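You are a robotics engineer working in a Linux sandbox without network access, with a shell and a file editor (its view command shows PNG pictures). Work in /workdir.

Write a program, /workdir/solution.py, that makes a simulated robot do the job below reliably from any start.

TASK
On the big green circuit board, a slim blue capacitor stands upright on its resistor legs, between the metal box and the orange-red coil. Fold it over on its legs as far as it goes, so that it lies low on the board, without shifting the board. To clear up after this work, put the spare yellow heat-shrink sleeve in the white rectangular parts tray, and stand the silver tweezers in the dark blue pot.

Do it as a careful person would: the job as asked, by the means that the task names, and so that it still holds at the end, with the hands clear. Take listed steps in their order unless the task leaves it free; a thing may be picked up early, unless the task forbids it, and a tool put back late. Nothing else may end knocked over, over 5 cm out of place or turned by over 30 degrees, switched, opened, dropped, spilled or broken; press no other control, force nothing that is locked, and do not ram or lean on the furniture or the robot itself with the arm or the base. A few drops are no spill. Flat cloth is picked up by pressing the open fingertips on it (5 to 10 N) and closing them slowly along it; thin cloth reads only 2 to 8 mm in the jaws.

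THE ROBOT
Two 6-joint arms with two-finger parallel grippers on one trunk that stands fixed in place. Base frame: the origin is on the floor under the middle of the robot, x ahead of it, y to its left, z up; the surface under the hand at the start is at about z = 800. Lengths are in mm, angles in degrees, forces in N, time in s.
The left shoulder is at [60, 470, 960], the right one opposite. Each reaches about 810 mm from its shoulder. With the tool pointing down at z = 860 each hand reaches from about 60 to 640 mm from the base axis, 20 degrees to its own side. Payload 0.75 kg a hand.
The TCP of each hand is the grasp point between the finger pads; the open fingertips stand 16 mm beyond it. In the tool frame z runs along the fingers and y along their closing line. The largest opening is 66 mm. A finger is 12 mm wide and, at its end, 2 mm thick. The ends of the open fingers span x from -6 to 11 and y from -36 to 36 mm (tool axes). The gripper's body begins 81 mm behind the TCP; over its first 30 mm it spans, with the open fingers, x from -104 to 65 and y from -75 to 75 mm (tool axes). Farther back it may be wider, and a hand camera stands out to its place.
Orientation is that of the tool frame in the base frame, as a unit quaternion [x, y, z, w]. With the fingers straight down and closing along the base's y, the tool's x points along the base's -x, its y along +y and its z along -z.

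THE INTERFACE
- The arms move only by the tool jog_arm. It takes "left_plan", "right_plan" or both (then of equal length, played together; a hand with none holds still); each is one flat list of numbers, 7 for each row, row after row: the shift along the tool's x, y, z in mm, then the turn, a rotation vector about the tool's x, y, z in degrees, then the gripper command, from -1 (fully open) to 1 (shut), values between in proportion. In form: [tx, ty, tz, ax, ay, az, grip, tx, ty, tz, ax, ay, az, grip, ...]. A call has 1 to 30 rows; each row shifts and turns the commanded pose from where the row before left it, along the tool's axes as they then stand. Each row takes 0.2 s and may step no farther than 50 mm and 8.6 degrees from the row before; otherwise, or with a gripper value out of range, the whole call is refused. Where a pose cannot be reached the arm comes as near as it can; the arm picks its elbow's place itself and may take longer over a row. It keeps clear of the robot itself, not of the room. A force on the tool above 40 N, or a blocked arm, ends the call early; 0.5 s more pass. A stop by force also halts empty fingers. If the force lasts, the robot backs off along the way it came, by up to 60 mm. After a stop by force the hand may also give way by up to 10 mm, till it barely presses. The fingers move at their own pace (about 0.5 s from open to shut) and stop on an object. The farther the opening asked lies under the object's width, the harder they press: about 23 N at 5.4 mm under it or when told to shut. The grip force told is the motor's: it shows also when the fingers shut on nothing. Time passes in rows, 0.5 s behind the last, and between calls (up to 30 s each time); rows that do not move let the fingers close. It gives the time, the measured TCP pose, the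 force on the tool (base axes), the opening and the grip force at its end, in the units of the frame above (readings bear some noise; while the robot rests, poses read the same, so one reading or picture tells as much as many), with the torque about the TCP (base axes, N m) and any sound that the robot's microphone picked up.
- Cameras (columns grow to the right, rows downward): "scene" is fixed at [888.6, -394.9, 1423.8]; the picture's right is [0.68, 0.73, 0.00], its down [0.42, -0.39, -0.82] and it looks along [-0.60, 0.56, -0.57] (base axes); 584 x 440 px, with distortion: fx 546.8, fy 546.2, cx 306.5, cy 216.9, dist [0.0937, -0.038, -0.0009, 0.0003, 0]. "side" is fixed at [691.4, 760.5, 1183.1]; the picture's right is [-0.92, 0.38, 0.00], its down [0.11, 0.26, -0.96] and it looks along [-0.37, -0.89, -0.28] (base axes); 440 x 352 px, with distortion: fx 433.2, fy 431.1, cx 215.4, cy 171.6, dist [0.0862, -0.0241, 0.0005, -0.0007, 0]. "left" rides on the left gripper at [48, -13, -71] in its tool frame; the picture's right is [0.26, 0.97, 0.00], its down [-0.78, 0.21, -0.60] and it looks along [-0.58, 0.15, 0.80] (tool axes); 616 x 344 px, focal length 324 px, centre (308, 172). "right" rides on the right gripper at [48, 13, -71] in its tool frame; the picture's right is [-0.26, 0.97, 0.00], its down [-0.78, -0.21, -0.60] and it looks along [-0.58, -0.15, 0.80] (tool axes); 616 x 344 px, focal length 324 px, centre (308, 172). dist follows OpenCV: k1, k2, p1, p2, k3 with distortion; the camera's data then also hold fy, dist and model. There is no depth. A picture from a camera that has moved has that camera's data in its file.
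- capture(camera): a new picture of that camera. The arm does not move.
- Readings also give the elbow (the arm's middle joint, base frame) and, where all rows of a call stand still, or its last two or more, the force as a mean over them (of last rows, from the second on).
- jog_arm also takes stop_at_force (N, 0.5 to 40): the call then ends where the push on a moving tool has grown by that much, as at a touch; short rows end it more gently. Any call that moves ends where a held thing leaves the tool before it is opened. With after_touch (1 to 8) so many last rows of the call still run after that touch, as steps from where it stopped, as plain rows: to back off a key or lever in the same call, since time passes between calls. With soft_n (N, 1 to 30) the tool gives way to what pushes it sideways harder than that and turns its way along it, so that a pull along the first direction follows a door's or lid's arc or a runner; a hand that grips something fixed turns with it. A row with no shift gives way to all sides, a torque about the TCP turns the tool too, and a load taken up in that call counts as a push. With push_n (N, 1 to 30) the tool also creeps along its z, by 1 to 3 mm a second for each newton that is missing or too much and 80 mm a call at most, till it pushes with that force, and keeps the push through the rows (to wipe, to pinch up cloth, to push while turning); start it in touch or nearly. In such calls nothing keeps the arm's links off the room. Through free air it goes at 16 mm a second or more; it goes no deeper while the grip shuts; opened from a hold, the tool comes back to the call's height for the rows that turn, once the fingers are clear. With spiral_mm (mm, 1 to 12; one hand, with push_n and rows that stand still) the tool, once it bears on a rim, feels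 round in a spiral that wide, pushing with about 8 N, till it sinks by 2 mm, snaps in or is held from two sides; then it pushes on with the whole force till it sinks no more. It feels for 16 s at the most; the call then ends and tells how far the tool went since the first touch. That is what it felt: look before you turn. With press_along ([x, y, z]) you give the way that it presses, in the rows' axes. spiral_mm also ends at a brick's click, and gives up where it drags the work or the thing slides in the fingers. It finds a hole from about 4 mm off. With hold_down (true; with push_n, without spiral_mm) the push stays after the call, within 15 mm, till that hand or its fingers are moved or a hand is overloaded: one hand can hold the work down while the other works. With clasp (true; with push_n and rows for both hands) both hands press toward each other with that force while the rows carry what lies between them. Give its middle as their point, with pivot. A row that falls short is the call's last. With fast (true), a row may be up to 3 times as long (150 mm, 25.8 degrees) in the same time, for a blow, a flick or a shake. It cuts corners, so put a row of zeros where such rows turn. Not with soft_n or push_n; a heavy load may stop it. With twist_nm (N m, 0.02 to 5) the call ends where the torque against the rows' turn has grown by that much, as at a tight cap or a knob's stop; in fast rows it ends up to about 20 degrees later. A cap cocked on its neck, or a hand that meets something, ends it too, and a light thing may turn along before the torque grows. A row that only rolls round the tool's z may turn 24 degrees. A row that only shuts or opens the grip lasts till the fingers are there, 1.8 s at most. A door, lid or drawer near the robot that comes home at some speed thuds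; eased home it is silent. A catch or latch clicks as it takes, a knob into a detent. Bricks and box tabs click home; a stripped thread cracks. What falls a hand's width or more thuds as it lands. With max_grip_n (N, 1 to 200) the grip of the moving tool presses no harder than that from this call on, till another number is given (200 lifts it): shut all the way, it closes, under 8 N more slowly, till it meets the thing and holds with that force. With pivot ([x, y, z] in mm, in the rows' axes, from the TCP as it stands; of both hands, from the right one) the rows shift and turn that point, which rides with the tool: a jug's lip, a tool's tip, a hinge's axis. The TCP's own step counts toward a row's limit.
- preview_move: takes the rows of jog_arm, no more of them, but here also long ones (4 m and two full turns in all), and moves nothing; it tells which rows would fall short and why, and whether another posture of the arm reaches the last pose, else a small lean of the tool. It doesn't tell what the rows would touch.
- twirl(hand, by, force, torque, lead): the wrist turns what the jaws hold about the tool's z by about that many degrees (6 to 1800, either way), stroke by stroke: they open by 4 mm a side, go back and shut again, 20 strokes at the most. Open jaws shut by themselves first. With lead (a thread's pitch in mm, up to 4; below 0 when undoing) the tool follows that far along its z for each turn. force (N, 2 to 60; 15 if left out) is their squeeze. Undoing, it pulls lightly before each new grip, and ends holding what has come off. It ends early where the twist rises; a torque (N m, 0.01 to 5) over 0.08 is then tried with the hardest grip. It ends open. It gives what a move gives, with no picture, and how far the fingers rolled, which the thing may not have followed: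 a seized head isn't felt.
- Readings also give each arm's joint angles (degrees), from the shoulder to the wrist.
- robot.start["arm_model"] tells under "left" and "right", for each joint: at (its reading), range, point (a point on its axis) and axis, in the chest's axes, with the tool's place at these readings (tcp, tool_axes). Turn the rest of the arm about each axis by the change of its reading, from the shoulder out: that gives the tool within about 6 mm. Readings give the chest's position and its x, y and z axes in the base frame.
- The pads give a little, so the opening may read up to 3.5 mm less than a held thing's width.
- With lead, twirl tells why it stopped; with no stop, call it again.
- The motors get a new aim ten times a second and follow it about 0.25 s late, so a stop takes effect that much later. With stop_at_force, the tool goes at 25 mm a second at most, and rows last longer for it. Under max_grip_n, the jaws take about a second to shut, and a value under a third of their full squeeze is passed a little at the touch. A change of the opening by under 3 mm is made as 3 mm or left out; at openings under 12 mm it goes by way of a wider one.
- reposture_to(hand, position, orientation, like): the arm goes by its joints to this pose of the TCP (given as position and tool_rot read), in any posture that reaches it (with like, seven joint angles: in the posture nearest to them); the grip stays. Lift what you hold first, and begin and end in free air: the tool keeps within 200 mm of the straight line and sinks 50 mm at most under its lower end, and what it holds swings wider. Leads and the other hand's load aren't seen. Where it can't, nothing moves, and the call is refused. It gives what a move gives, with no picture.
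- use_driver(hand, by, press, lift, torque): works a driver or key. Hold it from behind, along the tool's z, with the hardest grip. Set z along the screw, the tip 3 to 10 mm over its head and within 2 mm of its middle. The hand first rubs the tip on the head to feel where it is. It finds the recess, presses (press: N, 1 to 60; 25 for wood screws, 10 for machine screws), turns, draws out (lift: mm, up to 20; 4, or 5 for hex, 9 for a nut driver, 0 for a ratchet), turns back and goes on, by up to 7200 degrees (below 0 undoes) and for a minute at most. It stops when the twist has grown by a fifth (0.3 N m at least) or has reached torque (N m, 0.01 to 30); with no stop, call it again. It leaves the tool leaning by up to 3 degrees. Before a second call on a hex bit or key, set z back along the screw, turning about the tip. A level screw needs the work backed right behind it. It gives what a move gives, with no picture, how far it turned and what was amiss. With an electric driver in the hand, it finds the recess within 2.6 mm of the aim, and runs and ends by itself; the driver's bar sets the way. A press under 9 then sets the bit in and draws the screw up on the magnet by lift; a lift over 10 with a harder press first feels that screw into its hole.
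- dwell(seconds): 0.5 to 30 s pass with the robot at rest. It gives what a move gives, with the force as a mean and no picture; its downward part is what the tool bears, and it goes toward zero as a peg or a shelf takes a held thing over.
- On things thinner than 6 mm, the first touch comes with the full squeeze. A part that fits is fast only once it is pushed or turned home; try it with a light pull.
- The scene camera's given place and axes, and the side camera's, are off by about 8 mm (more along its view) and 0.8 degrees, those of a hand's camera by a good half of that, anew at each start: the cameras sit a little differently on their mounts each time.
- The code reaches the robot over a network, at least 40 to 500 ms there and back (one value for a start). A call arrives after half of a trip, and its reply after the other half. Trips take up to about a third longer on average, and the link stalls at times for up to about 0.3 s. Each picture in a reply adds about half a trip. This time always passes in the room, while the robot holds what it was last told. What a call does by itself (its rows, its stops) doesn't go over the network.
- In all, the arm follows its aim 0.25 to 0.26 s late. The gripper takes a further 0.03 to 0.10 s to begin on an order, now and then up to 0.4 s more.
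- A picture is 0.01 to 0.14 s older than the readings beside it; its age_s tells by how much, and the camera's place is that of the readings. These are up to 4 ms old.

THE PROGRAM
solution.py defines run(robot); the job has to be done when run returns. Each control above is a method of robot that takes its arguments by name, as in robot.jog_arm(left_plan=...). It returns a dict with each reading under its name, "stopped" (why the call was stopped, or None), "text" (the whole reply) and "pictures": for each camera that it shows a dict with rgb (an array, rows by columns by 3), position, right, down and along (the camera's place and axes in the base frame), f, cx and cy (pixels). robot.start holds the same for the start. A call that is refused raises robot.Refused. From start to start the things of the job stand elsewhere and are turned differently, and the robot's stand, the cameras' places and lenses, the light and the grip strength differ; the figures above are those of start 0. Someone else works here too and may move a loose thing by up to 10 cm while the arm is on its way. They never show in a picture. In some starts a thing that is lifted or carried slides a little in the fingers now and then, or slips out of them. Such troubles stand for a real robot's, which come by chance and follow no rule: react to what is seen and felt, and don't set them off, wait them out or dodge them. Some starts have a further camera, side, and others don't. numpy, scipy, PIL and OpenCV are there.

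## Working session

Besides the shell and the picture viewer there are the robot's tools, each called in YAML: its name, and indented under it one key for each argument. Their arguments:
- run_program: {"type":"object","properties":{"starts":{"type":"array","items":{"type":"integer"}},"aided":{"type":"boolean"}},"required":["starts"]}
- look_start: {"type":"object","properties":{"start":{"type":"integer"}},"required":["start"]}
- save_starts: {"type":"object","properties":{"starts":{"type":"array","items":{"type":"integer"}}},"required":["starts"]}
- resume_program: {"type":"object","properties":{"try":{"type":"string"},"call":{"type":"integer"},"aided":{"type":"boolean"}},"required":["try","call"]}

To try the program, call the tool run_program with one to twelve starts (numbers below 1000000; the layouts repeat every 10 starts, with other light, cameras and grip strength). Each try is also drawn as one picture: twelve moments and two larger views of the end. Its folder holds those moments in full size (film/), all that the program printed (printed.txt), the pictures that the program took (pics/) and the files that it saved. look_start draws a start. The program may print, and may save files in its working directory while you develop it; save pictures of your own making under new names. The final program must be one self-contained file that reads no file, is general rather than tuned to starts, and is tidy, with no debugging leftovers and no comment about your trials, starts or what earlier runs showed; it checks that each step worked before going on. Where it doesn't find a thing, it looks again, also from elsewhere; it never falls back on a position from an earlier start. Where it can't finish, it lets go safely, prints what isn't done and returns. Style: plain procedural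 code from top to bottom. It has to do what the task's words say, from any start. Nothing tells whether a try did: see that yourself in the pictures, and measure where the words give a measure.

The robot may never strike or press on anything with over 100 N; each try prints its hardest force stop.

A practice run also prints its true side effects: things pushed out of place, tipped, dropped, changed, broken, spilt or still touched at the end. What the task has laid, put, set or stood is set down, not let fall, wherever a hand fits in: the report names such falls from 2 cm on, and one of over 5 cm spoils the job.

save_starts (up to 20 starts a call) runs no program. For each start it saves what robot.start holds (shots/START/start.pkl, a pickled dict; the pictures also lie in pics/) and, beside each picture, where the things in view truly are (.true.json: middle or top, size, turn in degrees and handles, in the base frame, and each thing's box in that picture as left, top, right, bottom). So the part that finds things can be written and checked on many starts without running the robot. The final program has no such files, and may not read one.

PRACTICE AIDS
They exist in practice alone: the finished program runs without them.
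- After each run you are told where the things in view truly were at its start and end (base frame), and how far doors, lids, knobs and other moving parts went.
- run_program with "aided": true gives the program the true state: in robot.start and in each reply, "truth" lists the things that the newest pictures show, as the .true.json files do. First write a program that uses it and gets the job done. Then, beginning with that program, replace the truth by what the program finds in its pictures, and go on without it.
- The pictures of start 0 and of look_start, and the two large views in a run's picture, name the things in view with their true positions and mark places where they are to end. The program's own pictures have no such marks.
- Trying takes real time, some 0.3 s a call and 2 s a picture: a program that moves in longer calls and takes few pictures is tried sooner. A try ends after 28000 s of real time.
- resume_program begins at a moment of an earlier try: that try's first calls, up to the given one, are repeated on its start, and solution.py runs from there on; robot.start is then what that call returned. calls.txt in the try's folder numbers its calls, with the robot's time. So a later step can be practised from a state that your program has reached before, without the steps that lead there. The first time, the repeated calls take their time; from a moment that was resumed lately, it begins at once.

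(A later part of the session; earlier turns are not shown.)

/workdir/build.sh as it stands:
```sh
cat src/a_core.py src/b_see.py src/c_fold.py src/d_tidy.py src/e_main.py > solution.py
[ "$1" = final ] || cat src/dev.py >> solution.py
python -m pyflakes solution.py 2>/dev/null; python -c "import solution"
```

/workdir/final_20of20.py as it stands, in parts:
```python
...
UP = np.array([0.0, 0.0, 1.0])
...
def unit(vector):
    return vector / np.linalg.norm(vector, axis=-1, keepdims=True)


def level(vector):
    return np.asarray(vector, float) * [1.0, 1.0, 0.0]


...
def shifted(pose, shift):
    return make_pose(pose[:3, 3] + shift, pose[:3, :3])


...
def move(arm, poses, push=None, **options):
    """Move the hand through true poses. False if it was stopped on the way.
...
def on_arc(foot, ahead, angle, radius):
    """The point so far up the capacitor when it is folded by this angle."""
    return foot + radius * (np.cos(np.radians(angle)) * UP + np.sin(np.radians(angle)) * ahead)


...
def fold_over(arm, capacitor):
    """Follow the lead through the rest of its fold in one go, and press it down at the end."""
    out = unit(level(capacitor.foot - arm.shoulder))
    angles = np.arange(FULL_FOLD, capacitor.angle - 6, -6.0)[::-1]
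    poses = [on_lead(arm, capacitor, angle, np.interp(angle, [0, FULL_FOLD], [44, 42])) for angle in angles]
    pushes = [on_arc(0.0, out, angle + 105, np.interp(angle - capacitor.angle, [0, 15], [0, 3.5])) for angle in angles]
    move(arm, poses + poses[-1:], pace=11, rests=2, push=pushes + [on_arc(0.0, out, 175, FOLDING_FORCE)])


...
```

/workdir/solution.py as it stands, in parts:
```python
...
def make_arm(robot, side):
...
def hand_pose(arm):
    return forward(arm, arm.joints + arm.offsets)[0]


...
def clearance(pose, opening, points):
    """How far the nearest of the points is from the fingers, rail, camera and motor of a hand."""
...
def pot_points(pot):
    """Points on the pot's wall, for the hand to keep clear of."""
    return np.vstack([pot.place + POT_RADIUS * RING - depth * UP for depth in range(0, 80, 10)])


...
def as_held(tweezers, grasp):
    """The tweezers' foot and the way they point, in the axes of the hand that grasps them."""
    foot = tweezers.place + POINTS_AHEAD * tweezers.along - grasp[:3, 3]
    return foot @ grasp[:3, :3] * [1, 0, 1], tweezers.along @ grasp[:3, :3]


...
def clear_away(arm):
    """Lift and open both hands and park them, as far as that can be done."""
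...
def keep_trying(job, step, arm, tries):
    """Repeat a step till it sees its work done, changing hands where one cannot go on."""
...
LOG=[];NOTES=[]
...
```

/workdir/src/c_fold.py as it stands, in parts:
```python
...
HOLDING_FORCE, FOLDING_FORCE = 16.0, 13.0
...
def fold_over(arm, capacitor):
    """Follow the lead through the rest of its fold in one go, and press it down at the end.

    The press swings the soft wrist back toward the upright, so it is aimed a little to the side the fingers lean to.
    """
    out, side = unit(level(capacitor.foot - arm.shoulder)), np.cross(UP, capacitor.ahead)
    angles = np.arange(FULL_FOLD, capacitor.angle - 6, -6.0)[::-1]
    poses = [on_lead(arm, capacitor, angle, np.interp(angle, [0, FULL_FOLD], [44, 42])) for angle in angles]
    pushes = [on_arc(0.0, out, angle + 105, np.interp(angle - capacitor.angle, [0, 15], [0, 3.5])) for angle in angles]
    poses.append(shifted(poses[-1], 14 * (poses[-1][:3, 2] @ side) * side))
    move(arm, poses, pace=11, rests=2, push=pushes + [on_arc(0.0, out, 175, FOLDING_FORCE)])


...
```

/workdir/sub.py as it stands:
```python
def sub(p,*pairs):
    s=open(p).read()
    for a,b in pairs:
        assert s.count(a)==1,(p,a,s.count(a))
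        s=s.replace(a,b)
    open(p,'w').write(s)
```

```bash
cd /workdir && python - <<'E'
from sub import sub
sub('src/c_fold.py',
('''    """Follow the lead through the rest of its fold in one go, and press it down at the end.

    The press swings the soft wrist back toward the upright, so it is aimed a little to the side the fingers lean to.
    """
    out, side = unit(level(capacitor.foot - arm.shoulder)), np.cross(UP, capacitor.ahead)
''','''    """Follow the lead through the rest of its fold in one go, and press it down at the end."""
    out = unit(level(capacitor.foot - arm.shoulder))
'''),
('''    poses.append(shifted(poses[-1], 14 * (poses[-1][:3, 2] @ side) * side))
    move(arm, poses, pace=11, rests=2, push=pushes + [on_arc(0.0, out, 175, FOLDING_FORCE)])
''','''    move(arm, poses + poses[-1:], pace=11, rests=2, push=pushes + [on_arc(0.0, out, 175, FOLDING_FORCE)])
'''))
E
sh build.sh final && awk 'length>120' solution.py; diff final_20of20.py solution.py; cp solution.py final_v3.py; rm -rf src_bak_v3; cp -r src src_bak_v3
```

```text
237,239c237,239
< def press(arm, force, rests=2):
<     """Push with this force (N) on what the hand touches."""
<     return move_joints(arm, [arm.joints], pace=8, rests=rests, push=force)
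---
> def insist(arm, poses, **options):
>     """Move, and try again if the joints' friction has stopped the arm. False if it stays stopped."""
>     return any(move(arm, poses, **options) for _ in range(3))
935a936,942
> def hold_down(arm):
>     """Press the resting fingers on the board. False if they are stopped, or slide or sink as over its edge."""
>     rested = hand_pose(arm)
>     pressed = move_joints(arm, [arm.joints], pace=8, rests=2, push=-HOLDING_FORCE * UP)
>     return pressed and distance_to(arm, rested) < 8 and hand_pose(arm)[2, 3] > rested[2, 3] - 3
> 
> 
988,992c995,1003
<     """Take any push off the fingers, lift them, and open them."""
<     if hand_pose(arm)[2, 3] < BENCH_Z + 70:
<         move(arm, [hand_pose(arm), raised(arm, hand_pose(arm), 75)], pace=12, rests=0)
<     if arm.grip > -1.0:
<         set_opening(arm, FULL_OPENING)
---
>     """Take any push off the fingers and lift them. They are opened only once they are clear of the work."""
>     arm.lead = np.zeros(6)
>     for _ in range(6):
>         if hand_pose(arm)[2, 3] > BENCH_Z + 62:
>             if arm.grip > -1.0:
>                 set_opening(arm, FULL_OPENING)
>             return
>         move(arm, [raised(arm, hand_pose(arm), 80)], pace=12, rests=0)
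>     raise Unfinished("the %s hand cannot be lifted" % arm.side)
1002,1003c1013,1014
<     angle = 0.0
<     for _ in range(4):
---
>     angle, idle_pushes = 0.0, 0
>     for _ in range(7):
1009c1020
<             pushed = any(reach_behind(pusher, now) and press(holder, -HOLDING_FORCE * UP) for _ in range(3))
---
>             pushed = any(reach_behind(pusher, now) for _ in range(3)) and hold_down(holder)
1018c1029,1030
<         if angle > FULL_FOLD - 2.6 or (pushed and min(before, angle) > FULL_FOLD - 7 and angle < before + 1):
---
>         idle_pushes += pushed and FULL_FOLD - 7 < angle < before + 1
>         if angle > FULL_FOLD - 1.6 or idle_pushes == 2:
1258c1270
<                    and any(move(arm, [over], pace=30, rests=3) for _ in range(3)))
---
>                    and insist(arm, [over], pace=30, rests=3))
1267c1279
<             move(arm, [shifted(pose, 10 * UP - 20 * pose[:3, 2]), shifted(over, -25 * over[:3, 2])], pace=12, rests=0)
---
>             insist(arm, [shifted(pose, 10 * UP - 20 * pose[:3, 2]), shifted(over, -25 * over[:3, 2])], pace=12, rests=0)
1270c1282
<             move(arm, [over], pace=12, rests=0)
---
>             insist(arm, [over], pace=12, rests=0)
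```

run_program:
  starts: [100,101,102,103,104,105,106,107,108,109]

```text
start 100: the program ran to its end; ended at 310 s after 137 calls; force stops 0; side effects: none; picture: runs/058_start100/film.png
truly, at the start (base frame, mm): upright blue capacitor middle [663.0, 161.0, 824.0], turned to -0.0 degrees (shut 0.0, open 68.0); wide heat-shrink sleeve middle [410.0, 270.0, 803.0], turned -90.0 degrees; white parts tray top [380.0, 150.0, 803.0], turned -90.0 degrees; curved tweezers middle [357.0, 31.0, 801.0], turned 173.0 degrees; tool pot middle [443.0, -106.0, 840.0], turned 17.0 degrees; tweezers leaf middle [357.0, 31.0, 805.0], turned to 5.0 degrees (shut 5.0, open 0.0); cement resistor middle [362.0, 150.0, 806.0], turned -96.0 degrees; cement resistor middle [386.0, 150.0, 806.0], turned -82.0 degrees; one-amp ceramic fuse middle [416.0, 166.0, 806.0], turned -90.0 degrees; white parts tray middle [380.0, 150.0, 807.0], turned -90.0 degrees; two-amp ceramic fuse middle [410.0, 136.0, 806.0], turned -70.0 degrees; wide heat-shrink sleeve middle [534.0, -72.0, 805.0], turned -80.0 degrees; thin heat-shrink sleeve middle [538.0, -2.0, 803.0], turned -70.0 degrees; video chip middle [609.0, 172.0, 811.0], turned -90.0 degrees; flux brush middle [559.0, 395.0, 807.0], turned -28.0 degrees; processor chip middle [600.0, 8.0, 811.0], turned -90.0 degrees
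truly, at the end (base frame, mm): upright blue capacitor middle [680.0, 161.0, 813.0], turned to 68.0 degrees (shut 0.0, open 68.0); wide heat-shrink sleeve middle [346.0, 163.0, 806.0], turned 163.0 degrees; white parts tray top [380.0, 150.0, 803.0], turned -90.0 degrees; curved tweezers middle [445.0, -114.0, 853.0], turned -57.0 degrees; tool pot middle [443.0, -106.0, 840.0], turned 17.0 degrees; flux brush middle [559.0, 395.0, 807.0], turned -28.0 degrees; iron cord middle [599.0, -400.0, 806.0]; block battery middle [593.0, -565.0, 808.0], turned 105.0 degrees; one-amp ceramic fuse middle [416.0, 166.0, 806.0], turned -90.0 degrees; cement resistor middle [362.0, 150.0, 806.0], turned -96.0 degrees; cement resistor middle [386.0, 150.0, 806.0], turned -82.0 degrees; white parts tray middle [380.0, 150.0, 807.0], turned -90.0 degrees; solvent dish middle [650.0, 435.0, 815.0], turned -90.0 degrees; test cartridge middle [546.0, -240.0, 809.0], turned -90.0 degrees; red test lead middle [547.0, -688.0, 806.0]; two-amp ceramic fuse middle [410.0, 136.0, 806.0], turned -70.0 degrees
truly, parts that move: upright blue capacitor turns from 0 (shut) to 68 (open) degrees: -0 at the start, -0 to 68 on the way, 68 at the end; tweezers leaf turns from 5 (shut) to 0 (open) degrees: 5 at the start, 4.6 to 5 on the way, 5 at the end; phase trimmer wheel turns from -130 (shut) to 130 (open) degrees: -0 at the start, -0 to -0 on the way, 0 at the end; hue trimmer wheel turns from -130 (shut) to 130 (open) degrees: -0 at the start, -0 to -0 on the way, 0 at the end; board power switch slides from 0 (shut) to 6 (open) mm: 0 at the start, 0 to 0 on the way, 0 at the end; channel switch slides from 0 (shut) to 5 (open) mm: 0 at the start, 0 to 0 on the way, 0 at the end; reset button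 slides from 0 (shut) to 2 (open) mm: -0 at the start, -0 to -0 on the way, -0 at the end
Done: fold the capacitor over
Done: put the sleeve in the tray
Done: stand the tweezers in the pot

start 101: the program ran to its end; ended at 299 s after 140 calls; force stops 0; side effects: none; picture: runs/058_start101/film.png
truly, at the start (base frame, mm): upright blue capacitor middle [663.0, 161.0, 824.0], turned to -0.0 degrees (shut 0.0, open 68.0); wide heat-shrink sleeve middle [410.0, 270.0, 803.0], turned -90.0 degrees; white parts tray top [380.0, 150.0, 803.0], turned -90.0 degrees; curved tweezers middle [336.0, 26.0, 801.0], turned -164.0 degrees; tool pot middle [374.0, -86.0, 840.0], turned -68.0 degrees; tweezers leaf middle [335.0, 26.0, 805.0], turned to 5.0 degrees (shut 5.0, open 0.0); cement resistor middle [362.0, 150.0, 806.0], turned -96.0 degrees; cement resistor middle [386.0, 150.0, 806.0], turned -82.0 degrees; white parts tray middle [380.0, 150.0, 807.0], turned -90.0 degrees; one-amp ceramic fuse middle [416.0, 166.0, 806.0], turned -90.0 degrees; two-amp ceramic fuse middle [410.0, 136.0, 806.0], turned -70.0 degrees; wide heat-shrink sleeve middle [534.0, -72.0, 805.0], turned -80.0 degrees; thin heat-shrink sleeve middle [538.0, -2.0, 803.0], turned -70.0 degrees; solid-core audio wire middle [581.0, -122.0, 803.0], turned -90.0 degrees; processor chip middle [600.0, 8.0, 811.0], turned -90.0 degrees; test cartridge middle [546.0, -240.0, 809.0], turned -90.0 degrees
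truly, at the end (base frame, mm): upright blue capacitor middle [680.0, 161.0, 813.0], turned to 68.0 degrees (shut 0.0, open 68.0); wide heat-shrink sleeve middle [342.0, 163.0, 806.0], turned 162.0 degrees; white parts tray top [377.0, 151.0, 803.0], turned -90.0 degrees; curved tweezers middle [378.0, -90.0, 849.0], turned -65.0 degrees; tool pot middle [374.0, -86.0, 840.0], turned -68.0 degrees; flux brush middle [559.0, 395.0, 807.0], turned -28.0 degrees; iron cord middle [599.0, -400.0, 806.0]; block battery middle [593.0, -565.0, 808.0], turned 105.0 degrees; one-amp ceramic fuse middle [414.0, 166.0, 806.0], turned -91.0 degrees; cement resistor middle [360.0, 150.0, 806.0], turned -96.0 degrees; cement resistor middle [384.0, 150.0, 806.0], turned -81.0 degrees; white parts tray middle [377.0, 151.0, 807.0], turned -90.0 degrees; red test lead middle [547.0, -688.0, 806.0]; test cartridge middle [546.0, -240.0, 809.0], turned -90.0 degrees; solvent dish middle [650.0, 435.0, 815.0], turned -90.0 degrees; two-amp ceramic fuse middle [407.0, 136.0, 806.0], turned -71.0 degrees
truly, parts that move: upright blue capacitor turns from 0 (shut) to 68 (open) degrees: -0 at the start, -0 to 68 on the way, 68 at the end; tweezers leaf turns from 5 (shut) to 0 (open) degrees: 5 at the start, 4.6 to 5 on the way, 5 at the end; phase trimmer wheel turns from -130 (shut) to 130 (open) degrees: -0 at the start, -0 to -0 on the way, -0 at the end; hue trimmer wheel turns from -130 (shut) to 130 (open) degrees: -0 at the start, -0 to -0 on the way, -0 at the end; channel switch slides from 0 (shut) to 5 (open) mm: 0 at the start, 0 to 0 on the way, 0 at the end; board power switch slides from 0 (shut) to 6 (open) mm: 0 at the start, 0 to 0 on the way, 0 at the end; reset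 button slides from 0 (shut) to 2 (open) mm: -0 at the start, -0 to -0 on the way, -0 at the end
Done: fold the capacitor over
Done: put the sleeve in the tray
Done: stand the tweezers in the pot

start 102: the program ran to its end; ended at 421 s after 182 calls; force stops 0; side effects: none; picture: runs/058_start102/film.png
truly, at the start (base frame, mm): upright blue capacitor middle [663.0, 111.0, 824.0], turned to -0.0 degrees (shut 0.0, open 68.0); wide heat-shrink sleeve middle [410.0, 220.0, 803.0], turned -90.0 degrees; white parts tray top [380.0, 100.0, 803.0], turned -90.0 degrees; curved tweezers middle [403.0, -45.0, 801.0], turned 18.0 degrees; tool pot middle [406.0, -245.0, 840.0], turned -177.0 degrees; cement resistor middle [362.0, 100.0, 806.0], turned -96.0 degrees; one-amp ceramic fuse middle [416.0, 116.0, 806.0], turned -90.0 degrees; cement resistor middle [386.0, 100.0, 806.0], turned -82.0 degrees; white parts tray middle [380.0, 100.0, 807.0], turned -90.0 degrees; tweezers leaf middle [404.0, -45.0, 805.0], turned to 5.0 degrees (shut 5.0, open 0.0); two-amp ceramic fuse middle [410.0, 86.0, 806.0], turned -70.0 degrees; fine heat-shrink sleeve middle [510.0, -52.0, 803.0], turned -15.0 degrees; thin heat-shrink sleeve middle [516.0, -82.0, 803.0], turned -125.0 degrees; flux brush middle [559.0, 345.0, 807.0], turned -28.0 degrees; wide heat-shrink sleeve middle [534.0, -122.0, 805.0], turned -80.0 degrees; thin heat-shrink sleeve middle [538.0, -52.0, 803.0], turned -70.0 degrees
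truly, at the end (base frame, mm): upright blue capacitor middle [680.0, 111.0, 813.0], turned to 68.0 degrees (shut 0.0, open 68.0); wide heat-shrink sleeve middle [343.0, 88.0, 806.0], turned -167.0 degrees; white parts tray top [380.0, 100.0, 803.0], turned -90.0 degrees; curved tweezers middle [410.0, -237.0, 848.0], turned 16.0 degrees; tool pot middle [406.0, -245.0, 840.0], turned -177.0 degrees; tweezers leaf middle [411.0, -241.0, 848.0], turned to 5.0 degrees (shut 5.0, open 0.0); iron cord middle [599.0, -450.0, 806.0]; test cartridge middle [546.0, -290.0, 809.0], turned -90.0 degrees; flux brush middle [559.0, 345.0, 807.0], turned -28.0 degrees; block battery middle [593.0, -616.0, 808.0], turned 105.0 degrees; red test lead middle [546.0, -738.0, 806.0]; wand cable middle [648.0, 539.0, 807.0]; solvent dish middle [650.0, 385.0, 815.0], turned -90.0 degrees; block battery middle [668.0, -585.0, 808.0], turned 80.0 degrees; soldering iron middle [722.0, -470.0, 840.0], turned -90.0 degrees; video upgrade board middle [618.0, -250.0, 804.0], turned -90.0 degrees
truly, parts that move: upright blue capacitor turns from 0 (shut) to 68 (open) degrees: -0 at the start, -0 to 68 on the way, 68 at the end; tweezers leaf turns from 5 (shut) to 0 (open) degrees: 5 at the start, 4.6 to 5 on the way, 5 at the end; phase trimmer wheel turns from -130 (shut) to 130 (open) degrees: -0 at the start, -0 to -0 on the way, 0 at the end; hue trimmer wheel turns from -130 (shut) to 130 (open) degrees: -0 at the start, -0 to -0 on the way, 0 at the end; channel switch slides from 0 (shut) to 5 (open) mm: 0 at the start, 0 to 0 on the way, 0 at the end; board power switch slides from 0 (shut) to 6 (open) mm: 0 at the start, 0 to 0 on the way, 0 at the end; reset button slides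 from 0 (shut) to 2 (open) mm: -0 at the start, -0 to -0 on the way, -0 at the end
Done: fold the capacitor over
Done: put the sleeve in the tray
Done: stand the tweezers in the pot

start 103: the program ran to its end; ended at 342 s after 137 calls; force stops 0; side effects: none; picture: runs/058_start103/film.png
truly, at the start (base frame, mm): upright blue capacitor middle [663.0, 161.0, 824.0], turned to -0.0 degrees (shut 0.0, open 68.0); wide heat-shrink sleeve middle [410.0, 270.0, 803.0], turned -90.0 degrees; white parts tray top [380.0, 150.0, 803.0], turned -90.0 degrees; curved tweezers middle [302.0, 24.0, 801.0], turned -131.0 degrees; tool pot middle [424.0, 44.0, 840.0], turned 168.0 degrees; tweezers leaf middle [302.0, 24.0, 805.0], turned to 5.0 degrees (shut 5.0, open 0.0); cement resistor middle [362.0, 150.0, 806.0], turned -96.0 degrees; cement resistor middle [386.0, 150.0, 806.0], turned -82.0 degrees; white parts tray middle [380.0, 150.0, 807.0], turned -90.0 degrees; two-amp ceramic fuse middle [410.0, 136.0, 806.0], turned -70.0 degrees; one-amp ceramic fuse middle [416.0, 166.0, 806.0], turned -90.0 degrees; wide heat-shrink sleeve middle [534.0, -72.0, 805.0], turned -80.0 degrees; thin heat-shrink sleeve middle [538.0, -2.0, 803.0], turned -70.0 degrees; processor chip middle [600.0, 8.0, 811.0], turned -90.0 degrees; solid-core audio wire middle [580.0, -122.0, 803.0], turned -90.0 degrees; board power switch middle [612.0, -44.0, 816.0], slid to 0.0 (shut 0.0, open 6.0)
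truly, at the end (base frame, mm): upright blue capacitor middle [679.0, 160.0, 813.0], turned to 68.0 degrees (shut 0.0, open 68.0); wide heat-shrink sleeve middle [347.0, 164.0, 806.0], turned 167.0 degrees; white parts tray top [383.0, 149.0, 803.0], turned -90.0 degrees; curved tweezers middle [436.0, 45.0, 849.0], turned -22.0 degrees; tool pot middle [428.0, 41.0, 840.0], turned 171.0 degrees; flux brush middle [559.0, 395.0, 807.0], turned -28.0 degrees; block battery middle [593.0, -566.0, 808.0], turned 105.0 degrees; iron cord middle [599.0, -400.0, 806.0]; red test lead middle [546.0, -688.0, 806.0]; one-amp ceramic fuse middle [419.0, 165.0, 806.0], turned -90.0 degrees; cement resistor middle [364.0, 149.0, 806.0], turned -97.0 degrees; test cartridge middle [546.0, -241.0, 809.0], turned -90.0 degrees; cement resistor middle [388.0, 149.0, 806.0], turned -81.0 degrees; white parts tray middle [383.0, 149.0, 807.0], turned -90.0 degrees; solvent dish middle [650.0, 435.0, 815.0], turned -90.0 degrees; black test lead middle [579.0, -700.0, 809.0]
truly, parts that move: upright blue capacitor turns from 0 (shut) to 68 (open) degrees: -0 at the start, -0 to 68 on the way, 68 at the end; tweezers leaf turns from 5 (shut) to 0 (open) degrees: 5 at the start, 4.9 to 5 on the way, 5 at the end; board power switch slides from 0 (shut) to 6 (open) mm: 0 at the start, 0 to 0 on the way, 0 at the end; phase trimmer wheel turns from -130 (shut) to 130 (open) degrees: -0 at the start, -0 to -0 on the way, 0 at the end; hue trimmer wheel turns from -130 (shut) to 130 (open) degrees: -0 at the start, -0 to -0 on the way, 0 at the end; channel switch slides from 0 (shut) to 5 (open) mm: 0 at the start, 0 to 0 on the way, 0 at the end; reset button slides from 0 (shut) to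 2 (open) mm: -0 at the start, -0 to -0 on the way, -0 at the end
Done: fold the capacitor over
Done: put the sleeve in the tray
Done: stand the tweezers in the pot

start 104: the program ran to its end; ended at 313 s after 139 calls; force stops 0; side effects: none; picture: runs/058_start104/film.png
truly, at the start (base frame, mm): upright blue capacitor middle [663.0, 211.0, 824.0], turned to -0.0 degrees (shut 0.0, open 68.0); wide heat-shrink sleeve middle [410.0, 320.0, 803.0], turned -90.0 degrees; white parts tray top [380.0, 200.0, 803.0], turned -90.0 degrees; curved tweezers middle [363.0, 93.0, 801.0], turned 153.0 degrees; tool pot middle [357.0, -18.0, 840.0], turned 47.0 degrees; tweezers leaf middle [363.0, 93.0, 805.0], turned to 5.0 degrees (shut 5.0, open 0.0); one-amp ceramic fuse middle [416.0, 216.0, 806.0], turned -90.0 degrees; cement resistor middle [362.0, 200.0, 806.0], turned -96.0 degrees; cement resistor middle [386.0, 200.0, 806.0], turned -82.0 degrees; white parts tray middle [380.0, 200.0, 807.0], turned -90.0 degrees; two-amp ceramic fuse middle [410.0, 186.0, 806.0], turned -70.0 degrees; flux brush middle [559.0, 445.0, 807.0], turned -28.0 degrees; wide heat-shrink sleeve middle [534.0, -22.0, 805.0], turned -80.0 degrees; thin heat-shrink sleeve middle [538.0, 48.0, 803.0], turned -70.0 degrees; video chip middle [609.0, 222.0, 811.0], turned -90.0 degrees; solvent dish middle [650.0, 485.0, 815.0], turned -90.0 degrees
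truly, at the end (base frame, mm): upright blue capacitor middle [680.0, 210.0, 813.0], turned to 68.0 degrees (shut 0.0, open 68.0); wide heat-shrink sleeve middle [347.0, 216.0, 806.0], turned 163.0 degrees; white parts tray top [378.0, 201.0, 803.0], turned -90.0 degrees; curved tweezers middle [373.0, -42.0, 862.0], turned -51.0 degrees; tool pot middle [357.0, -18.0, 840.0], turned 47.0 degrees; one-amp ceramic fuse middle [414.0, 217.0, 806.0], turned -90.0 degrees; cement resistor middle [360.0, 201.0, 806.0], turned -96.0 degrees; cement resistor middle [384.0, 201.0, 806.0], turned -82.0 degrees; white parts tray middle [378.0, 201.0, 807.0], turned -90.0 degrees; block battery middle [593.0, -516.0, 808.0], turned 105.0 degrees; red test lead middle [546.0, -638.0, 806.0]; two-amp ceramic fuse middle [408.0, 187.0, 806.0], turned -70.0 degrees; iron cord middle [599.0, -350.0, 806.0]; black test lead middle [579.0, -650.0, 809.0]; block battery middle [668.0, -485.0, 808.0], turned 80.0 degrees; video chip middle [609.0, 221.0, 811.0], turned -90.0 degrees
truly, parts that move: upright blue capacitor turns from 0 (shut) to 68 (open) degrees: -0 at the start, -0 to 68 on the way, 68 at the end; tweezers leaf turns from 5 (shut) to 0 (open) degrees: 5 at the start, 4.7 to 5 on the way, 5 at the end; phase trimmer wheel turns from -130 (shut) to 130 (open) degrees: -0 at the start, -0 to -0 on the way, 0 at the end; hue trimmer wheel turns from -130 (shut) to 130 (open) degrees: -0 at the start, -0 to -0 on the way, 0 at the end; channel switch slides from 0 (shut) to 5 (open) mm: 0 at the start, 0 to 0 on the way, 0 at the end; board power switch slides from 0 (shut) to 6 (open) mm: 0 at the start, 0 to 0 on the way, 0 at the end; reset button slides from 0 (shut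) to 2 (open) mm: -0 at the start, -0 to -0 on the way, -0 at the end
Done: fold the capacitor over
Done: put the sleeve in the tray
Done: stand the tweezers in the pot

start 105: the program ran to its end; ended at 312 s after 137 calls; force stops 0; side effects: none; picture: runs/058_start105/film.png
truly, at the start (base frame, mm): upright blue capacitor middle [663.0, 161.0, 824.0], turned to -0.0 degrees (shut 0.0, open 68.0); wide heat-shrink sleeve middle [410.0, 270.0, 803.0], turned -90.0 degrees; white parts tray top [380.0, 150.0, 803.0], turned -90.0 degrees; curved tweezers middle [361.0, -8.0, 801.0], turned 170.0 degrees; tool pot middle [328.0, -119.0, 840.0], turned -137.0 degrees; tweezers leaf middle [362.0, -8.0, 805.0], turned to 5.0 degrees (shut 5.0, open 0.0); cement resistor middle [362.0, 150.0, 806.0], turned -96.0 degrees; cement resistor middle [386.0, 150.0, 806.0], turned -82.0 degrees; white parts tray middle [380.0, 150.0, 807.0], turned -90.0 degrees; one-amp ceramic fuse middle [416.0, 166.0, 806.0], turned -90.0 degrees; two-amp ceramic fuse middle [410.0, 136.0, 806.0], turned -70.0 degrees; wide heat-shrink sleeve middle [534.0, -72.0, 805.0], turned -80.0 degrees; thin heat-shrink sleeve middle [538.0, -2.0, 803.0], turned -70.0 degrees; solid-core audio wire middle [580.0, -122.0, 803.0], turned -90.0 degrees; processor chip middle [600.0, 8.0, 811.0], turned -90.0 degrees; flux brush middle [559.0, 395.0, 807.0], turned -28.0 degrees
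truly, at the end (base frame, mm): upright blue capacitor middle [680.0, 160.0, 813.0], turned to 68.0 degrees (shut 0.0, open 68.0); wide heat-shrink sleeve middle [345.0, 165.0, 806.0], turned 168.0 degrees; white parts tray top [377.0, 150.0, 803.0], turned -90.0 degrees; curved tweezers middle [340.0, -147.0, 863.0], turned -50.0 degrees; tool pot middle [328.0, -119.0, 840.0], turned -137.0 degrees; flux brush middle [559.0, 395.0, 807.0], turned -28.0 degrees; block battery middle [593.0, -566.0, 808.0], turned 105.0 degrees; iron cord middle [599.0, -400.0, 806.0]; tweezers leaf middle [339.0, -143.0, 864.0], turned to 5.0 degrees (shut 5.0, open 0.0); red test lead middle [546.0, -688.0, 806.0]; one-amp ceramic fuse middle [414.0, 166.0, 806.0], turned -90.0 degrees; cement resistor middle [361.0, 150.0, 806.0], turned -95.0 degrees; test cartridge middle [546.0, -241.0, 809.0], turned -90.0 degrees; cement resistor middle [384.0, 150.0, 806.0], turned -82.0 degrees; white parts tray middle [377.0, 150.0, 807.0], turned -90.0 degrees; solvent dish middle [650.0, 435.0, 815.0], turned -90.0 degrees
truly, parts that move: upright blue capacitor turns from 0 (shut) to 68 (open) degrees: -0 at the start, -0 to 68 on the way, 68 at the end; tweezers leaf turns from 5 (shut) to 0 (open) degrees: 5 at the start, 4.7 to 5 on the way, 5 at the end; phase trimmer wheel turns from -130 (shut) to 130 (open) degrees: -0 at the start, -0 to -0 on the way, -0 at the end; hue trimmer wheel turns from -130 (shut) to 130 (open) degrees: -0 at the start, -0 to -0 on the way, -0 at the end; channel switch slides from 0 (shut) to 5 (open) mm: 0 at the start, 0 to 0.1 on the way, 0 at the end; board power switch slides from 0 (shut) to 6 (open) mm: 0 at the start, 0 to 0.1 on the way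, 0 at the end; reset button slides from 0 (shut) to 2 (open) mm: -0 at the start, -0 to -0 on the way, -0 at the end
Done: fold the capacitor over
Done: put the sleeve in the tray
Done: stand the tweezers in the pot

start 106: the program ran to its end; ended at 321 s after 147 calls; force stops 0; side effects: none; picture: runs/058_start106/film.png
truly, at the start (base frame, mm): upright blue capacitor middle [663.0, 161.0, 824.0], turned to -0.0 degrees (shut 0.0, open 68.0); wide heat-shrink sleeve middle [410.0, 270.0, 803.0], turned -90.0 degrees; white parts tray top [380.0, 150.0, 803.0], turned -90.0 degrees; curved tweezers middle [347.0, -11.0, 801.0], turned -104.0 degrees; tool pot middle [388.0, -204.0, 840.0], turned 53.0 degrees; tweezers leaf middle [347.0, -11.0, 805.0], turned to 5.0 degrees (shut 5.0, open 0.0); cement resistor middle [362.0, 150.0, 806.0], turned -96.0 degrees; cement resistor middle [386.0, 150.0, 806.0], turned -82.0 degrees; white parts tray middle [380.0, 150.0, 807.0], turned -90.0 degrees; one-amp ceramic fuse middle [416.0, 166.0, 806.0], turned -90.0 degrees; two-amp ceramic fuse middle [410.0, 136.0, 806.0], turned -70.0 degrees; wide heat-shrink sleeve middle [534.0, -72.0, 805.0], turned -80.0 degrees; thin heat-shrink sleeve middle [538.0, -2.0, 803.0], turned -70.0 degrees; solid-core audio wire middle [580.0, -122.0, 803.0], turned -90.0 degrees; test cartridge middle [546.0, -240.0, 809.0], turned -90.0 degrees; processor chip middle [600.0, 8.0, 811.0], turned -90.0 degrees
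truly, at the end (base frame, mm): upright blue capacitor middle [680.0, 161.0, 813.0], turned to 68.0 degrees (shut 0.0, open 68.0); wide heat-shrink sleeve middle [344.0, 162.0, 807.0], turned 162.0 degrees; white parts tray top [378.0, 149.0, 803.0], turned -90.0 degrees; curved tweezers middle [386.0, -191.0, 851.0], turned 63.0 degrees; tool pot middle [387.0, -196.0, 840.0], turned 68.0 degrees; tweezers leaf middle [382.0, -189.0, 851.0], turned to 5.0 degrees (shut 5.0, open 0.0); flux brush middle [559.0, 395.0, 807.0], turned -28.0 degrees; iron cord middle [599.0, -400.0, 806.0]; block battery middle [593.0, -566.0, 808.0], turned 105.0 degrees; test cartridge middle [546.0, -240.0, 809.0], turned -90.0 degrees; red test lead middle [546.0, -688.0, 806.0]; one-amp ceramic fuse middle [415.0, 165.0, 806.0], turned -92.0 degrees; cement resistor middle [361.0, 149.0, 806.0], turned -97.0 degrees; cement resistor middle [385.0, 149.0, 806.0], turned -82.0 degrees; white parts tray middle [378.0, 149.0, 807.0], turned -90.0 degrees; solvent dish middle [650.0, 435.0, 815.0], turned -90.0 degrees
truly, parts that move: upright blue capacitor turns from 0 (shut) to 68 (open) degrees: -0 at the start, -0 to 68 on the way, 68 at the end; tweezers leaf turns from 5 (shut) to 0 (open) degrees: 5 at the start, 5 to 5 on the way, 5 at the end; phase trimmer wheel turns from -130 (shut) to 130 (open) degrees: -0 at the start, -0 to -0 on the way, 0 at the end; hue trimmer wheel turns from -130 (shut) to 130 (open) degrees: -0 at the start, -0 to -0 on the way, 0 at the end; channel switch slides from 0 (shut) to 5 (open) mm: 0 at the start, 0 to 0 on the way, 0 at the end; board power switch slides from 0 (shut) to 6 (open) mm: 0 at the start, 0 to 0 on the way, 0 at the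 end; reset button slides from 0 (shut) to 2 (open) mm: -0 at the start, -0 to -0 on the way, -0 at the end
Done: fold the capacitor over
Done: put the sleeve in the tray
Done: stand the tweezers in the pot

start 107: the program ran to its end; ended at 519 s after 217 calls; force stops 2, the hardest at 40 N; side effects: none; picture: runs/058_start107/film.png
truly, at the start (base frame, mm): upright blue capacitor middle [663.0, 111.0, 824.0], turned to -0.0 degrees (shut 0.0, open 68.0); wide heat-shrink sleeve middle [410.0, 220.0, 803.0], turned -90.0 degrees; white parts tray top [380.0, 100.0, 803.0], turned -90.0 degrees; curved tweezers middle [299.0, 35.0, 801.0], turned 91.0 degrees; tool pot middle [348.0, -247.0, 840.0], turned 53.0 degrees; cement resistor middle [362.0, 100.0, 806.0], turned -96.0 degrees; cement resistor middle [386.0, 100.0, 806.0], turned -82.0 degrees; white parts tray middle [380.0, 100.0, 807.0], turned -90.0 degrees; tweezers leaf middle [299.0, 35.0, 805.0], turned to 5.0 degrees (shut 5.0, open 0.0); one-amp ceramic fuse middle [416.0, 116.0, 806.0], turned -90.0 degrees; two-amp ceramic fuse middle [410.0, 86.0, 806.0], turned -70.0 degrees; wide heat-shrink sleeve middle [534.0, -122.0, 805.0], turned -80.0 degrees; thin heat-shrink sleeve middle [538.0, -52.0, 803.0], turned -70.0 degrees; video chip middle [609.0, 122.0, 811.0], turned -90.0 degrees; flux brush middle [559.0, 345.0, 807.0], turned -28.0 degrees; solid-core audio wire middle [580.0, -172.0, 803.0], turned -90.0 degrees
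truly, at the end (base frame, mm): upright blue capacitor middle [678.0, 110.0, 813.0], turned to 68.0 degrees (shut 0.0, open 68.0); wide heat-shrink sleeve middle [345.0, 115.0, 806.0], turned 164.0 degrees; white parts tray top [380.0, 100.0, 803.0], turned -90.0 degrees; curved tweezers middle [371.0, -227.0, 864.0], turned 49.0 degrees; tool pot middle [348.0, -247.0, 840.0], turned 53.0 degrees; tweezers leaf middle [368.0, -229.0, 865.0], turned to 5.0 degrees (shut 5.0, open 0.0); iron cord middle [599.0, -450.0, 806.0]; test cartridge middle [545.0, -290.0, 809.0], turned -90.0 degrees; flux brush middle [559.0, 345.0, 807.0], turned -28.0 degrees; block battery middle [593.0, -616.0, 808.0], turned 105.0 degrees; wand cable middle [648.0, 539.0, 807.0]; solvent dish middle [650.0, 385.0, 815.0], turned -90.0 degrees; red test lead middle [546.0, -738.0, 806.0]; block battery middle [668.0, -585.0, 808.0], turned 80.0 degrees; soldering iron middle [722.0, -470.0, 840.0], turned -90.0 degrees
truly, parts that move: upright blue capacitor turns from 0 (shut) to 68 (open) degrees: -0 at the start, -0 to 68 on the way, 68 at the end; tweezers leaf turns from 5 (shut) to 0 (open) degrees: 5 at the start, 4.4 to 5 on the way, 5 at the end; phase trimmer wheel turns from -130 (shut) to 130 (open) degrees: -0 at the start, -0 to -0 on the way, 0 at the end; hue trimmer wheel turns from -130 (shut) to 130 (open) degrees: -0 at the start, -0 to -0 on the way, 0 at the end; channel switch slides from 0 (shut) to 5 (open) mm: 0 at the start, 0 to 0.2 on the way, 0.2 at the end; board power switch slides from 0 (shut) to 6 (open) mm: 0 at the start, 0 to 0 on the way, 0 at the end; reset button slides from 0 (shut) to 2 (open) mm: -0 at the start, -0 to -0 on the way, -0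 at the end
Done: fold the capacitor over
Done: put the sleeve in the tray
Done: stand the tweezers in the pot

start 108: the program ran to its end; ended at 344 s after 150 calls; force stops 0; side effects: none; picture: runs/058_start108/film.png
truly, at the start (base frame, mm): upright blue capacitor middle [663.0, 161.0, 824.0], turned to -0.0 degrees (shut 0.0, open 68.0); wide heat-shrink sleeve middle [410.0, 270.0, 803.0], turned -90.0 degrees; white parts tray top [380.0, 150.0, 803.0], turned -90.0 degrees; curved tweezers middle [316.0, 3.0, 801.0], turned -100.0 degrees; tool pot middle [438.0, -191.0, 840.0], turned -26.0 degrees; tweezers leaf middle [316.0, 4.0, 805.0], turned to 5.0 degrees (shut 5.0, open 0.0); cement resistor middle [362.0, 150.0, 806.0], turned -96.0 degrees; cement resistor middle [386.0, 150.0, 806.0], turned -82.0 degrees; white parts tray middle [380.0, 150.0, 807.0], turned -90.0 degrees; one-amp ceramic fuse middle [416.0, 166.0, 806.0], turned -90.0 degrees; two-amp ceramic fuse middle [410.0, 136.0, 806.0], turned -70.0 degrees; wide heat-shrink sleeve middle [534.0, -72.0, 805.0], turned -80.0 degrees; flux brush middle [559.0, 395.0, 807.0], turned -28.0 degrees; thin heat-shrink sleeve middle [538.0, -2.0, 803.0], turned -70.0 degrees; video chip middle [609.0, 172.0, 811.0], turned -90.0 degrees; solid-core audio wire middle [581.0, -122.0, 803.0], turned -90.0 degrees
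truly, at the end (base frame, mm): upright blue capacitor middle [680.0, 161.0, 813.0], turned to 67.9 degrees (shut 0.0, open 68.0); wide heat-shrink sleeve middle [343.0, 135.0, 806.0], turned -170.0 degrees; white parts tray top [377.0, 149.0, 803.0], turned -90.0 degrees; curved tweezers middle [442.0, -186.0, 848.0], turned 20.0 degrees; tool pot middle [438.0, -191.0, 840.0], turned -26.0 degrees; flux brush middle [559.0, 395.0, 807.0], turned -28.0 degrees; tweezers leaf middle [444.0, -189.0, 848.0], turned to 5.0 degrees (shut 5.0, open 0.0); block battery middle [593.0, -565.0, 808.0], turned 105.0 degrees; iron cord middle [599.0, -400.0, 806.0]; red test lead middle [547.0, -688.0, 806.0]; one-amp ceramic fuse middle [414.0, 165.0, 806.0], turned -90.0 degrees; cement resistor middle [361.0, 149.0, 806.0], turned -95.0 degrees; cement resistor middle [384.0, 149.0, 806.0], turned -82.0 degrees; white parts tray middle [377.0, 149.0, 807.0], turned -90.0 degrees; test cartridge middle [546.0, -240.0, 809.0], turned -90.0 degrees; solvent dish middle [650.0, 435.0, 815.0], turned -90.0 degrees
truly, parts that move: upright blue capacitor turns from 0 (shut) to 68 (open) degrees: -0 at the start, -0 to 68 on the way, 67.9 at the end; tweezers leaf turns from 5 (shut) to 0 (open) degrees: 5 at the start, 4.7 to 5 on the way, 5 at the end; phase trimmer wheel turns from -130 (shut) to 130 (open) degrees: -0 at the start, -0 to -0 on the way, -0 at the end; hue trimmer wheel turns from -130 (shut) to 130 (open) degrees: -0 at the start, -0 to -0 on the way, -0 at the end; channel switch slides from 0 (shut) to 5 (open) mm: 0 at the start, 0 to 0 on the way, 0 at the end; board power switch slides from 0 (shut) to 6 (open) mm: 0 at the start, 0 to 0.1 on the way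, 0.1 at the end; reset button slides from 0 (shut) to 2 (open) mm: -0 at the start, -0 to -0 on the way, -0 at the end
Done: fold the capacitor over
Done: put the sleeve in the tray
Done: stand the tweezers in the pot

start 109: the program ran to its end; ended at 370 s after 170 calls; force stops 0; side effects: none; picture: runs/058_start109/film.png
truly, at the start (base frame, mm): upright blue capacitor middle [663.0, 161.0, 824.0], turned to -0.0 degrees (shut 0.0, open 68.0); wide heat-shrink sleeve middle [410.0, 270.0, 803.0], turned -90.0 degrees; white parts tray top [380.0, 150.0, 803.0], turned -90.0 degrees; curved tweezers middle [471.0, 101.0, 801.0], turned -95.0 degrees; tool pot middle [434.0, -123.0, 840.0], turned 92.0 degrees; cement resistor middle [362.0, 150.0, 806.0], turned -96.0 degrees; cement resistor middle [386.0, 150.0, 806.0], turned -82.0 degrees; white parts tray middle [380.0, 150.0, 807.0], turned -90.0 degrees; one-amp ceramic fuse middle [416.0, 166.0, 806.0], turned -90.0 degrees; two-amp ceramic fuse middle [410.0, 136.0, 806.0], turned -70.0 degrees; tweezers leaf middle [471.0, 101.0, 805.0], turned to 5.0 degrees (shut 5.0, open 0.0); fine heat-shrink sleeve middle [510.0, -2.0, 803.0], turned -15.0 degrees; thin heat-shrink sleeve middle [516.0, -32.0, 803.0], turned -125.0 degrees; wide heat-shrink sleeve middle [534.0, -72.0, 805.0], turned -80.0 degrees; thin heat-shrink sleeve middle [538.0, -2.0, 803.0], turned -70.0 degrees; video chip middle [609.0, 172.0, 811.0], turned -90.0 degrees
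truly, at the end (base frame, mm): upright blue capacitor middle [679.0, 160.0, 813.0], turned to 68.0 degrees (shut 0.0, open 68.0); wide heat-shrink sleeve middle [357.0, 174.0, 806.0], turned -79.0 degrees; white parts tray top [380.0, 152.0, 803.0], turned -90.0 degrees; curved tweezers middle [450.0, -149.0, 863.0], turned -42.0 degrees; tool pot middle [434.0, -123.0, 840.0], turned 92.0 degrees; flux brush middle [559.0, 395.0, 807.0], turned -28.0 degrees; iron cord middle [599.0, -400.0, 806.0]; block battery middle [593.0, -566.0, 808.0], turned 105.0 degrees; tweezers leaf middle [447.0, -146.0, 864.0], turned to 5.0 degrees (shut 5.0, open 0.0); one-amp ceramic fuse middle [416.0, 167.0, 806.0], turned -90.0 degrees; red test lead middle [546.0, -688.0, 806.0]; cement resistor middle [363.0, 149.0, 806.0], turned -104.0 degrees; white parts tray middle [380.0, 152.0, 807.0], turned -90.0 degrees; cement resistor middle [386.0, 151.0, 806.0], turned -82.0 degrees; test cartridge middle [546.0, -240.0, 809.0], turned -90.0 degrees; solvent dish middle [650.0, 435.0, 815.0], turned -90.0 degrees
truly, parts that move: upright blue capacitor turns from 0 (shut) to 68 (open) degrees: -0 at the start, -0 to 68 on the way, 68 at the end; tweezers leaf turns from 5 (shut) to 0 (open) degrees: 5 at the start, 4.6 to 5 on the way, 5 at the end; phase trimmer wheel turns from -130 (shut) to 130 (open) degrees: -0 at the start, -0 to -0 on the way, -0 at the end; hue trimmer wheel turns from -130 (shut) to 130 (open) degrees: -0 at the start, -0 to -0 on the way, -0 at the end; channel switch slides from 0 (shut) to 5 (open) mm: 0 at the start, 0 to 0 on the way, 0 at the end; board power switch slides from 0 (shut) to 6 (open) mm: 0 at the start, 0 to 0 on the way, 0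 at the end; reset button slides from 0 (shut) to 2 (open) mm: -0 at the start, -0 to -0 on the way, -0 at the end
Done: fold the capacitor over
Done: put the sleeve in the tray
Done: stand the tweezers in the pot
```

View /workdir/runs/058_start106/film.png

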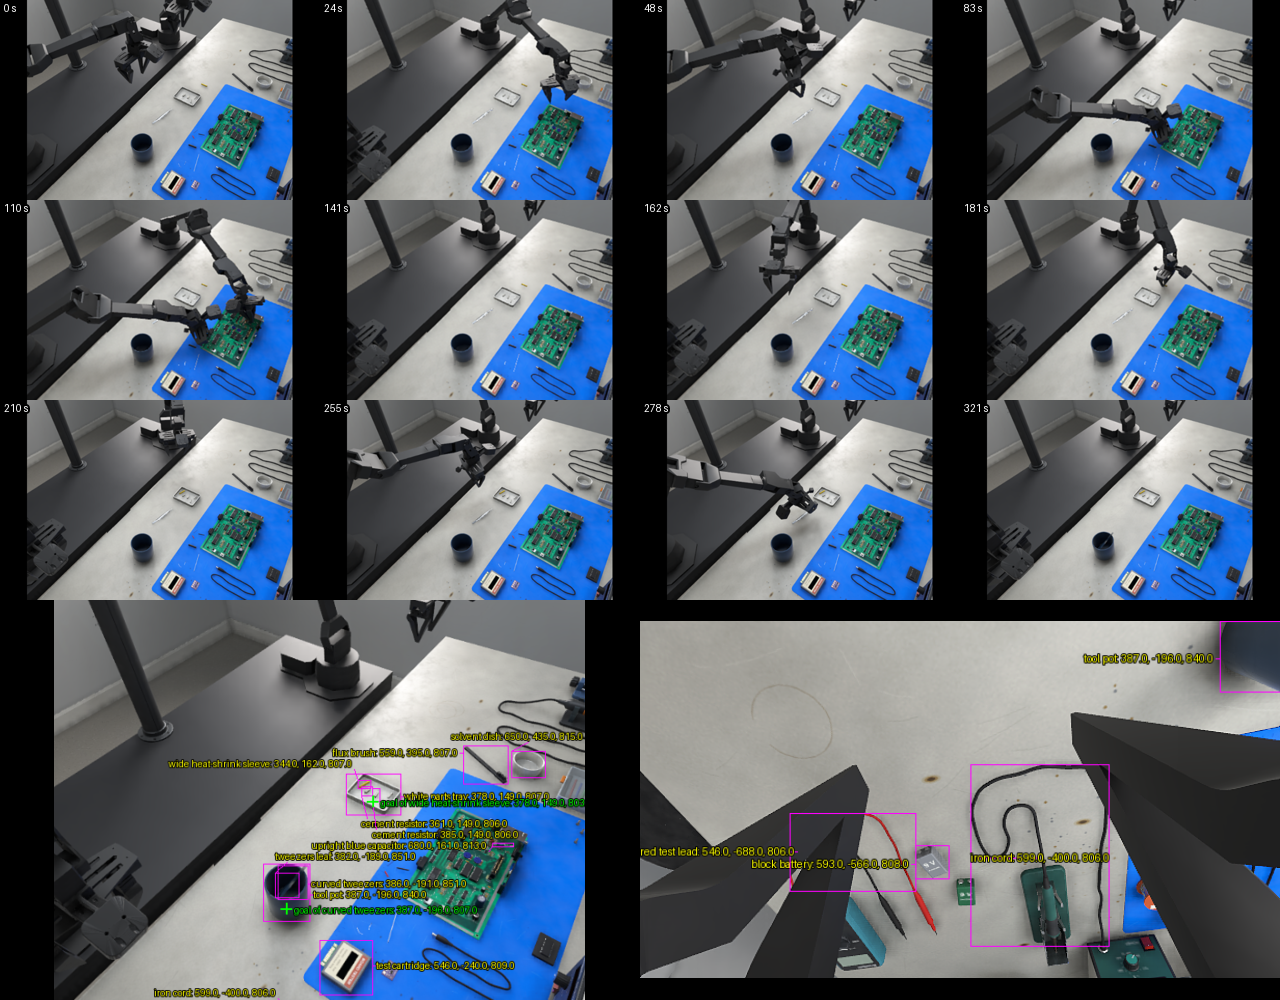

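```bash
cd /workdir && ls runs/058_start106 runs/058_start106/film; ls runs/058_start106/pics | grep png | tail -22 | tr '\n' ' '; echo; tail -42 runs/058_start106/calls.txt | tr '\n' ';' | cut -c1-1400; echo; grep -n -i "stop" runs/058_start107/calls.txt | head
```

```text
runs/058_start106:
calls.txt
film
film.png
pics
printed.txt
solution.py

runs/058_start106/film:
00_0s.png
01_24s.png
02_48s.png
03_83s.png
04_110s.png
05_141s.png
06_162s.png
07_181s.png
08_210s.png
09_255s.png
10_278s.png
11_321s.png
097_left.png 109_scene.png 120_left.png 121_scene.png 123_left.png 125_left.png 126_scene.png 128_left.png 129_scene.png 131_scene.png 132_side.png 134_left.png 139_right.png 140_scene.png 142_right.png 143_scene.png 145_right.png 149_scene.png 151_scene.png 152_right.png 163_scene.png 172_right.png 
106 221.4 s capture;107 221.7 s capture;108 228.3 s jog_arm;109 228.3 s capture;110 228.4 s capture;111 238.6 s jog_arm;112 238.7 s capture;113 246.1 s jog_arm;114 252.8 s jog_arm;115 253.9 s jog_arm;116 254.0 s capture;117 254.8 s capture;118 259.9 s jog_arm;119 260.0 s capture;120 260.3 s capture;121 263.9 s jog_arm;122 263.9 s capture;123 273.1 s jog_arm;124 274.0 s jog_arm;125 274.1 s capture;126 277.8 s jog_arm;127 277.9 s capture;128 278.9 s capture;129 282.4 s jog_arm;130 285.2 s jog_arm;131 286.6 s jog_arm;132 287.8 s jog_arm;133 289.1 s jog_arm;134 290.5 s jog_arm;135 292.3 s jog_arm;136 298.5 s jog_arm;137 300.5 s jog_arm;138 300.6 s capture;139 304.0 s jog_arm;140 306.4 s jog_arm;141 307.7 s jog_arm;142 311.1 s jog_arm;143 312.7 s jog_arm;144 314.3 s jog_arm;145 317.4 s jog_arm;146 317.5 s capture;147 320.7 s jog_arm;
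```

```bash
cd /workdir && sh build.sh && cat > src/exp4.py <<'E'
def job(robot):
    left, right = make_arm(robot, "left"), make_arm(robot, "right")
    left.other, right.other = right, left
    left.seen = right.seen = {}
    keep_trying("stand the tweezers in the pot", stand_tweezers_in_pot, left, 12)
    clear_away(left)
def pot_now(arm):
    T=arm.robot.capture(camera='scene')['truth']+arm.robot.capture(camera=arm.side)['truth']
    p=[t for t in T if 'tool pot' in t['name']];return p and (p[0]['centre'],p[0]['yaw'])
INPOT=[None]
_sip2=stand_in_pot
def stand_in_pot(arm,grasp,tweezers,pot):
    INPOT[0]=pot;print('held',as_held(tweezers,grasp))
    try: return _sip2(arm,grasp,tweezers,pot)
    finally: INPOT[0]=None
show=lambda *a:0
_play=play
def play(arm,*a,**k):
    r=_play(arm,*a,**k)
    if INPOT[0] is not None:
        h=hand_pose(arm);ah=unit(level(h[:3,2]));d=h[:3,3]-INPOT[0].place
        print(len(LOG),'tip',np.array([d@ah,d@np.cross(UP,ah),d[2]]),'room %.1f'%clearance(h,arm.opening,pot_points(INPOT[0])),pot_now(arm))
    return r
E
cat src/exp4.py >> solution.py; python -c "import solution"
```

```text
(no output)
```

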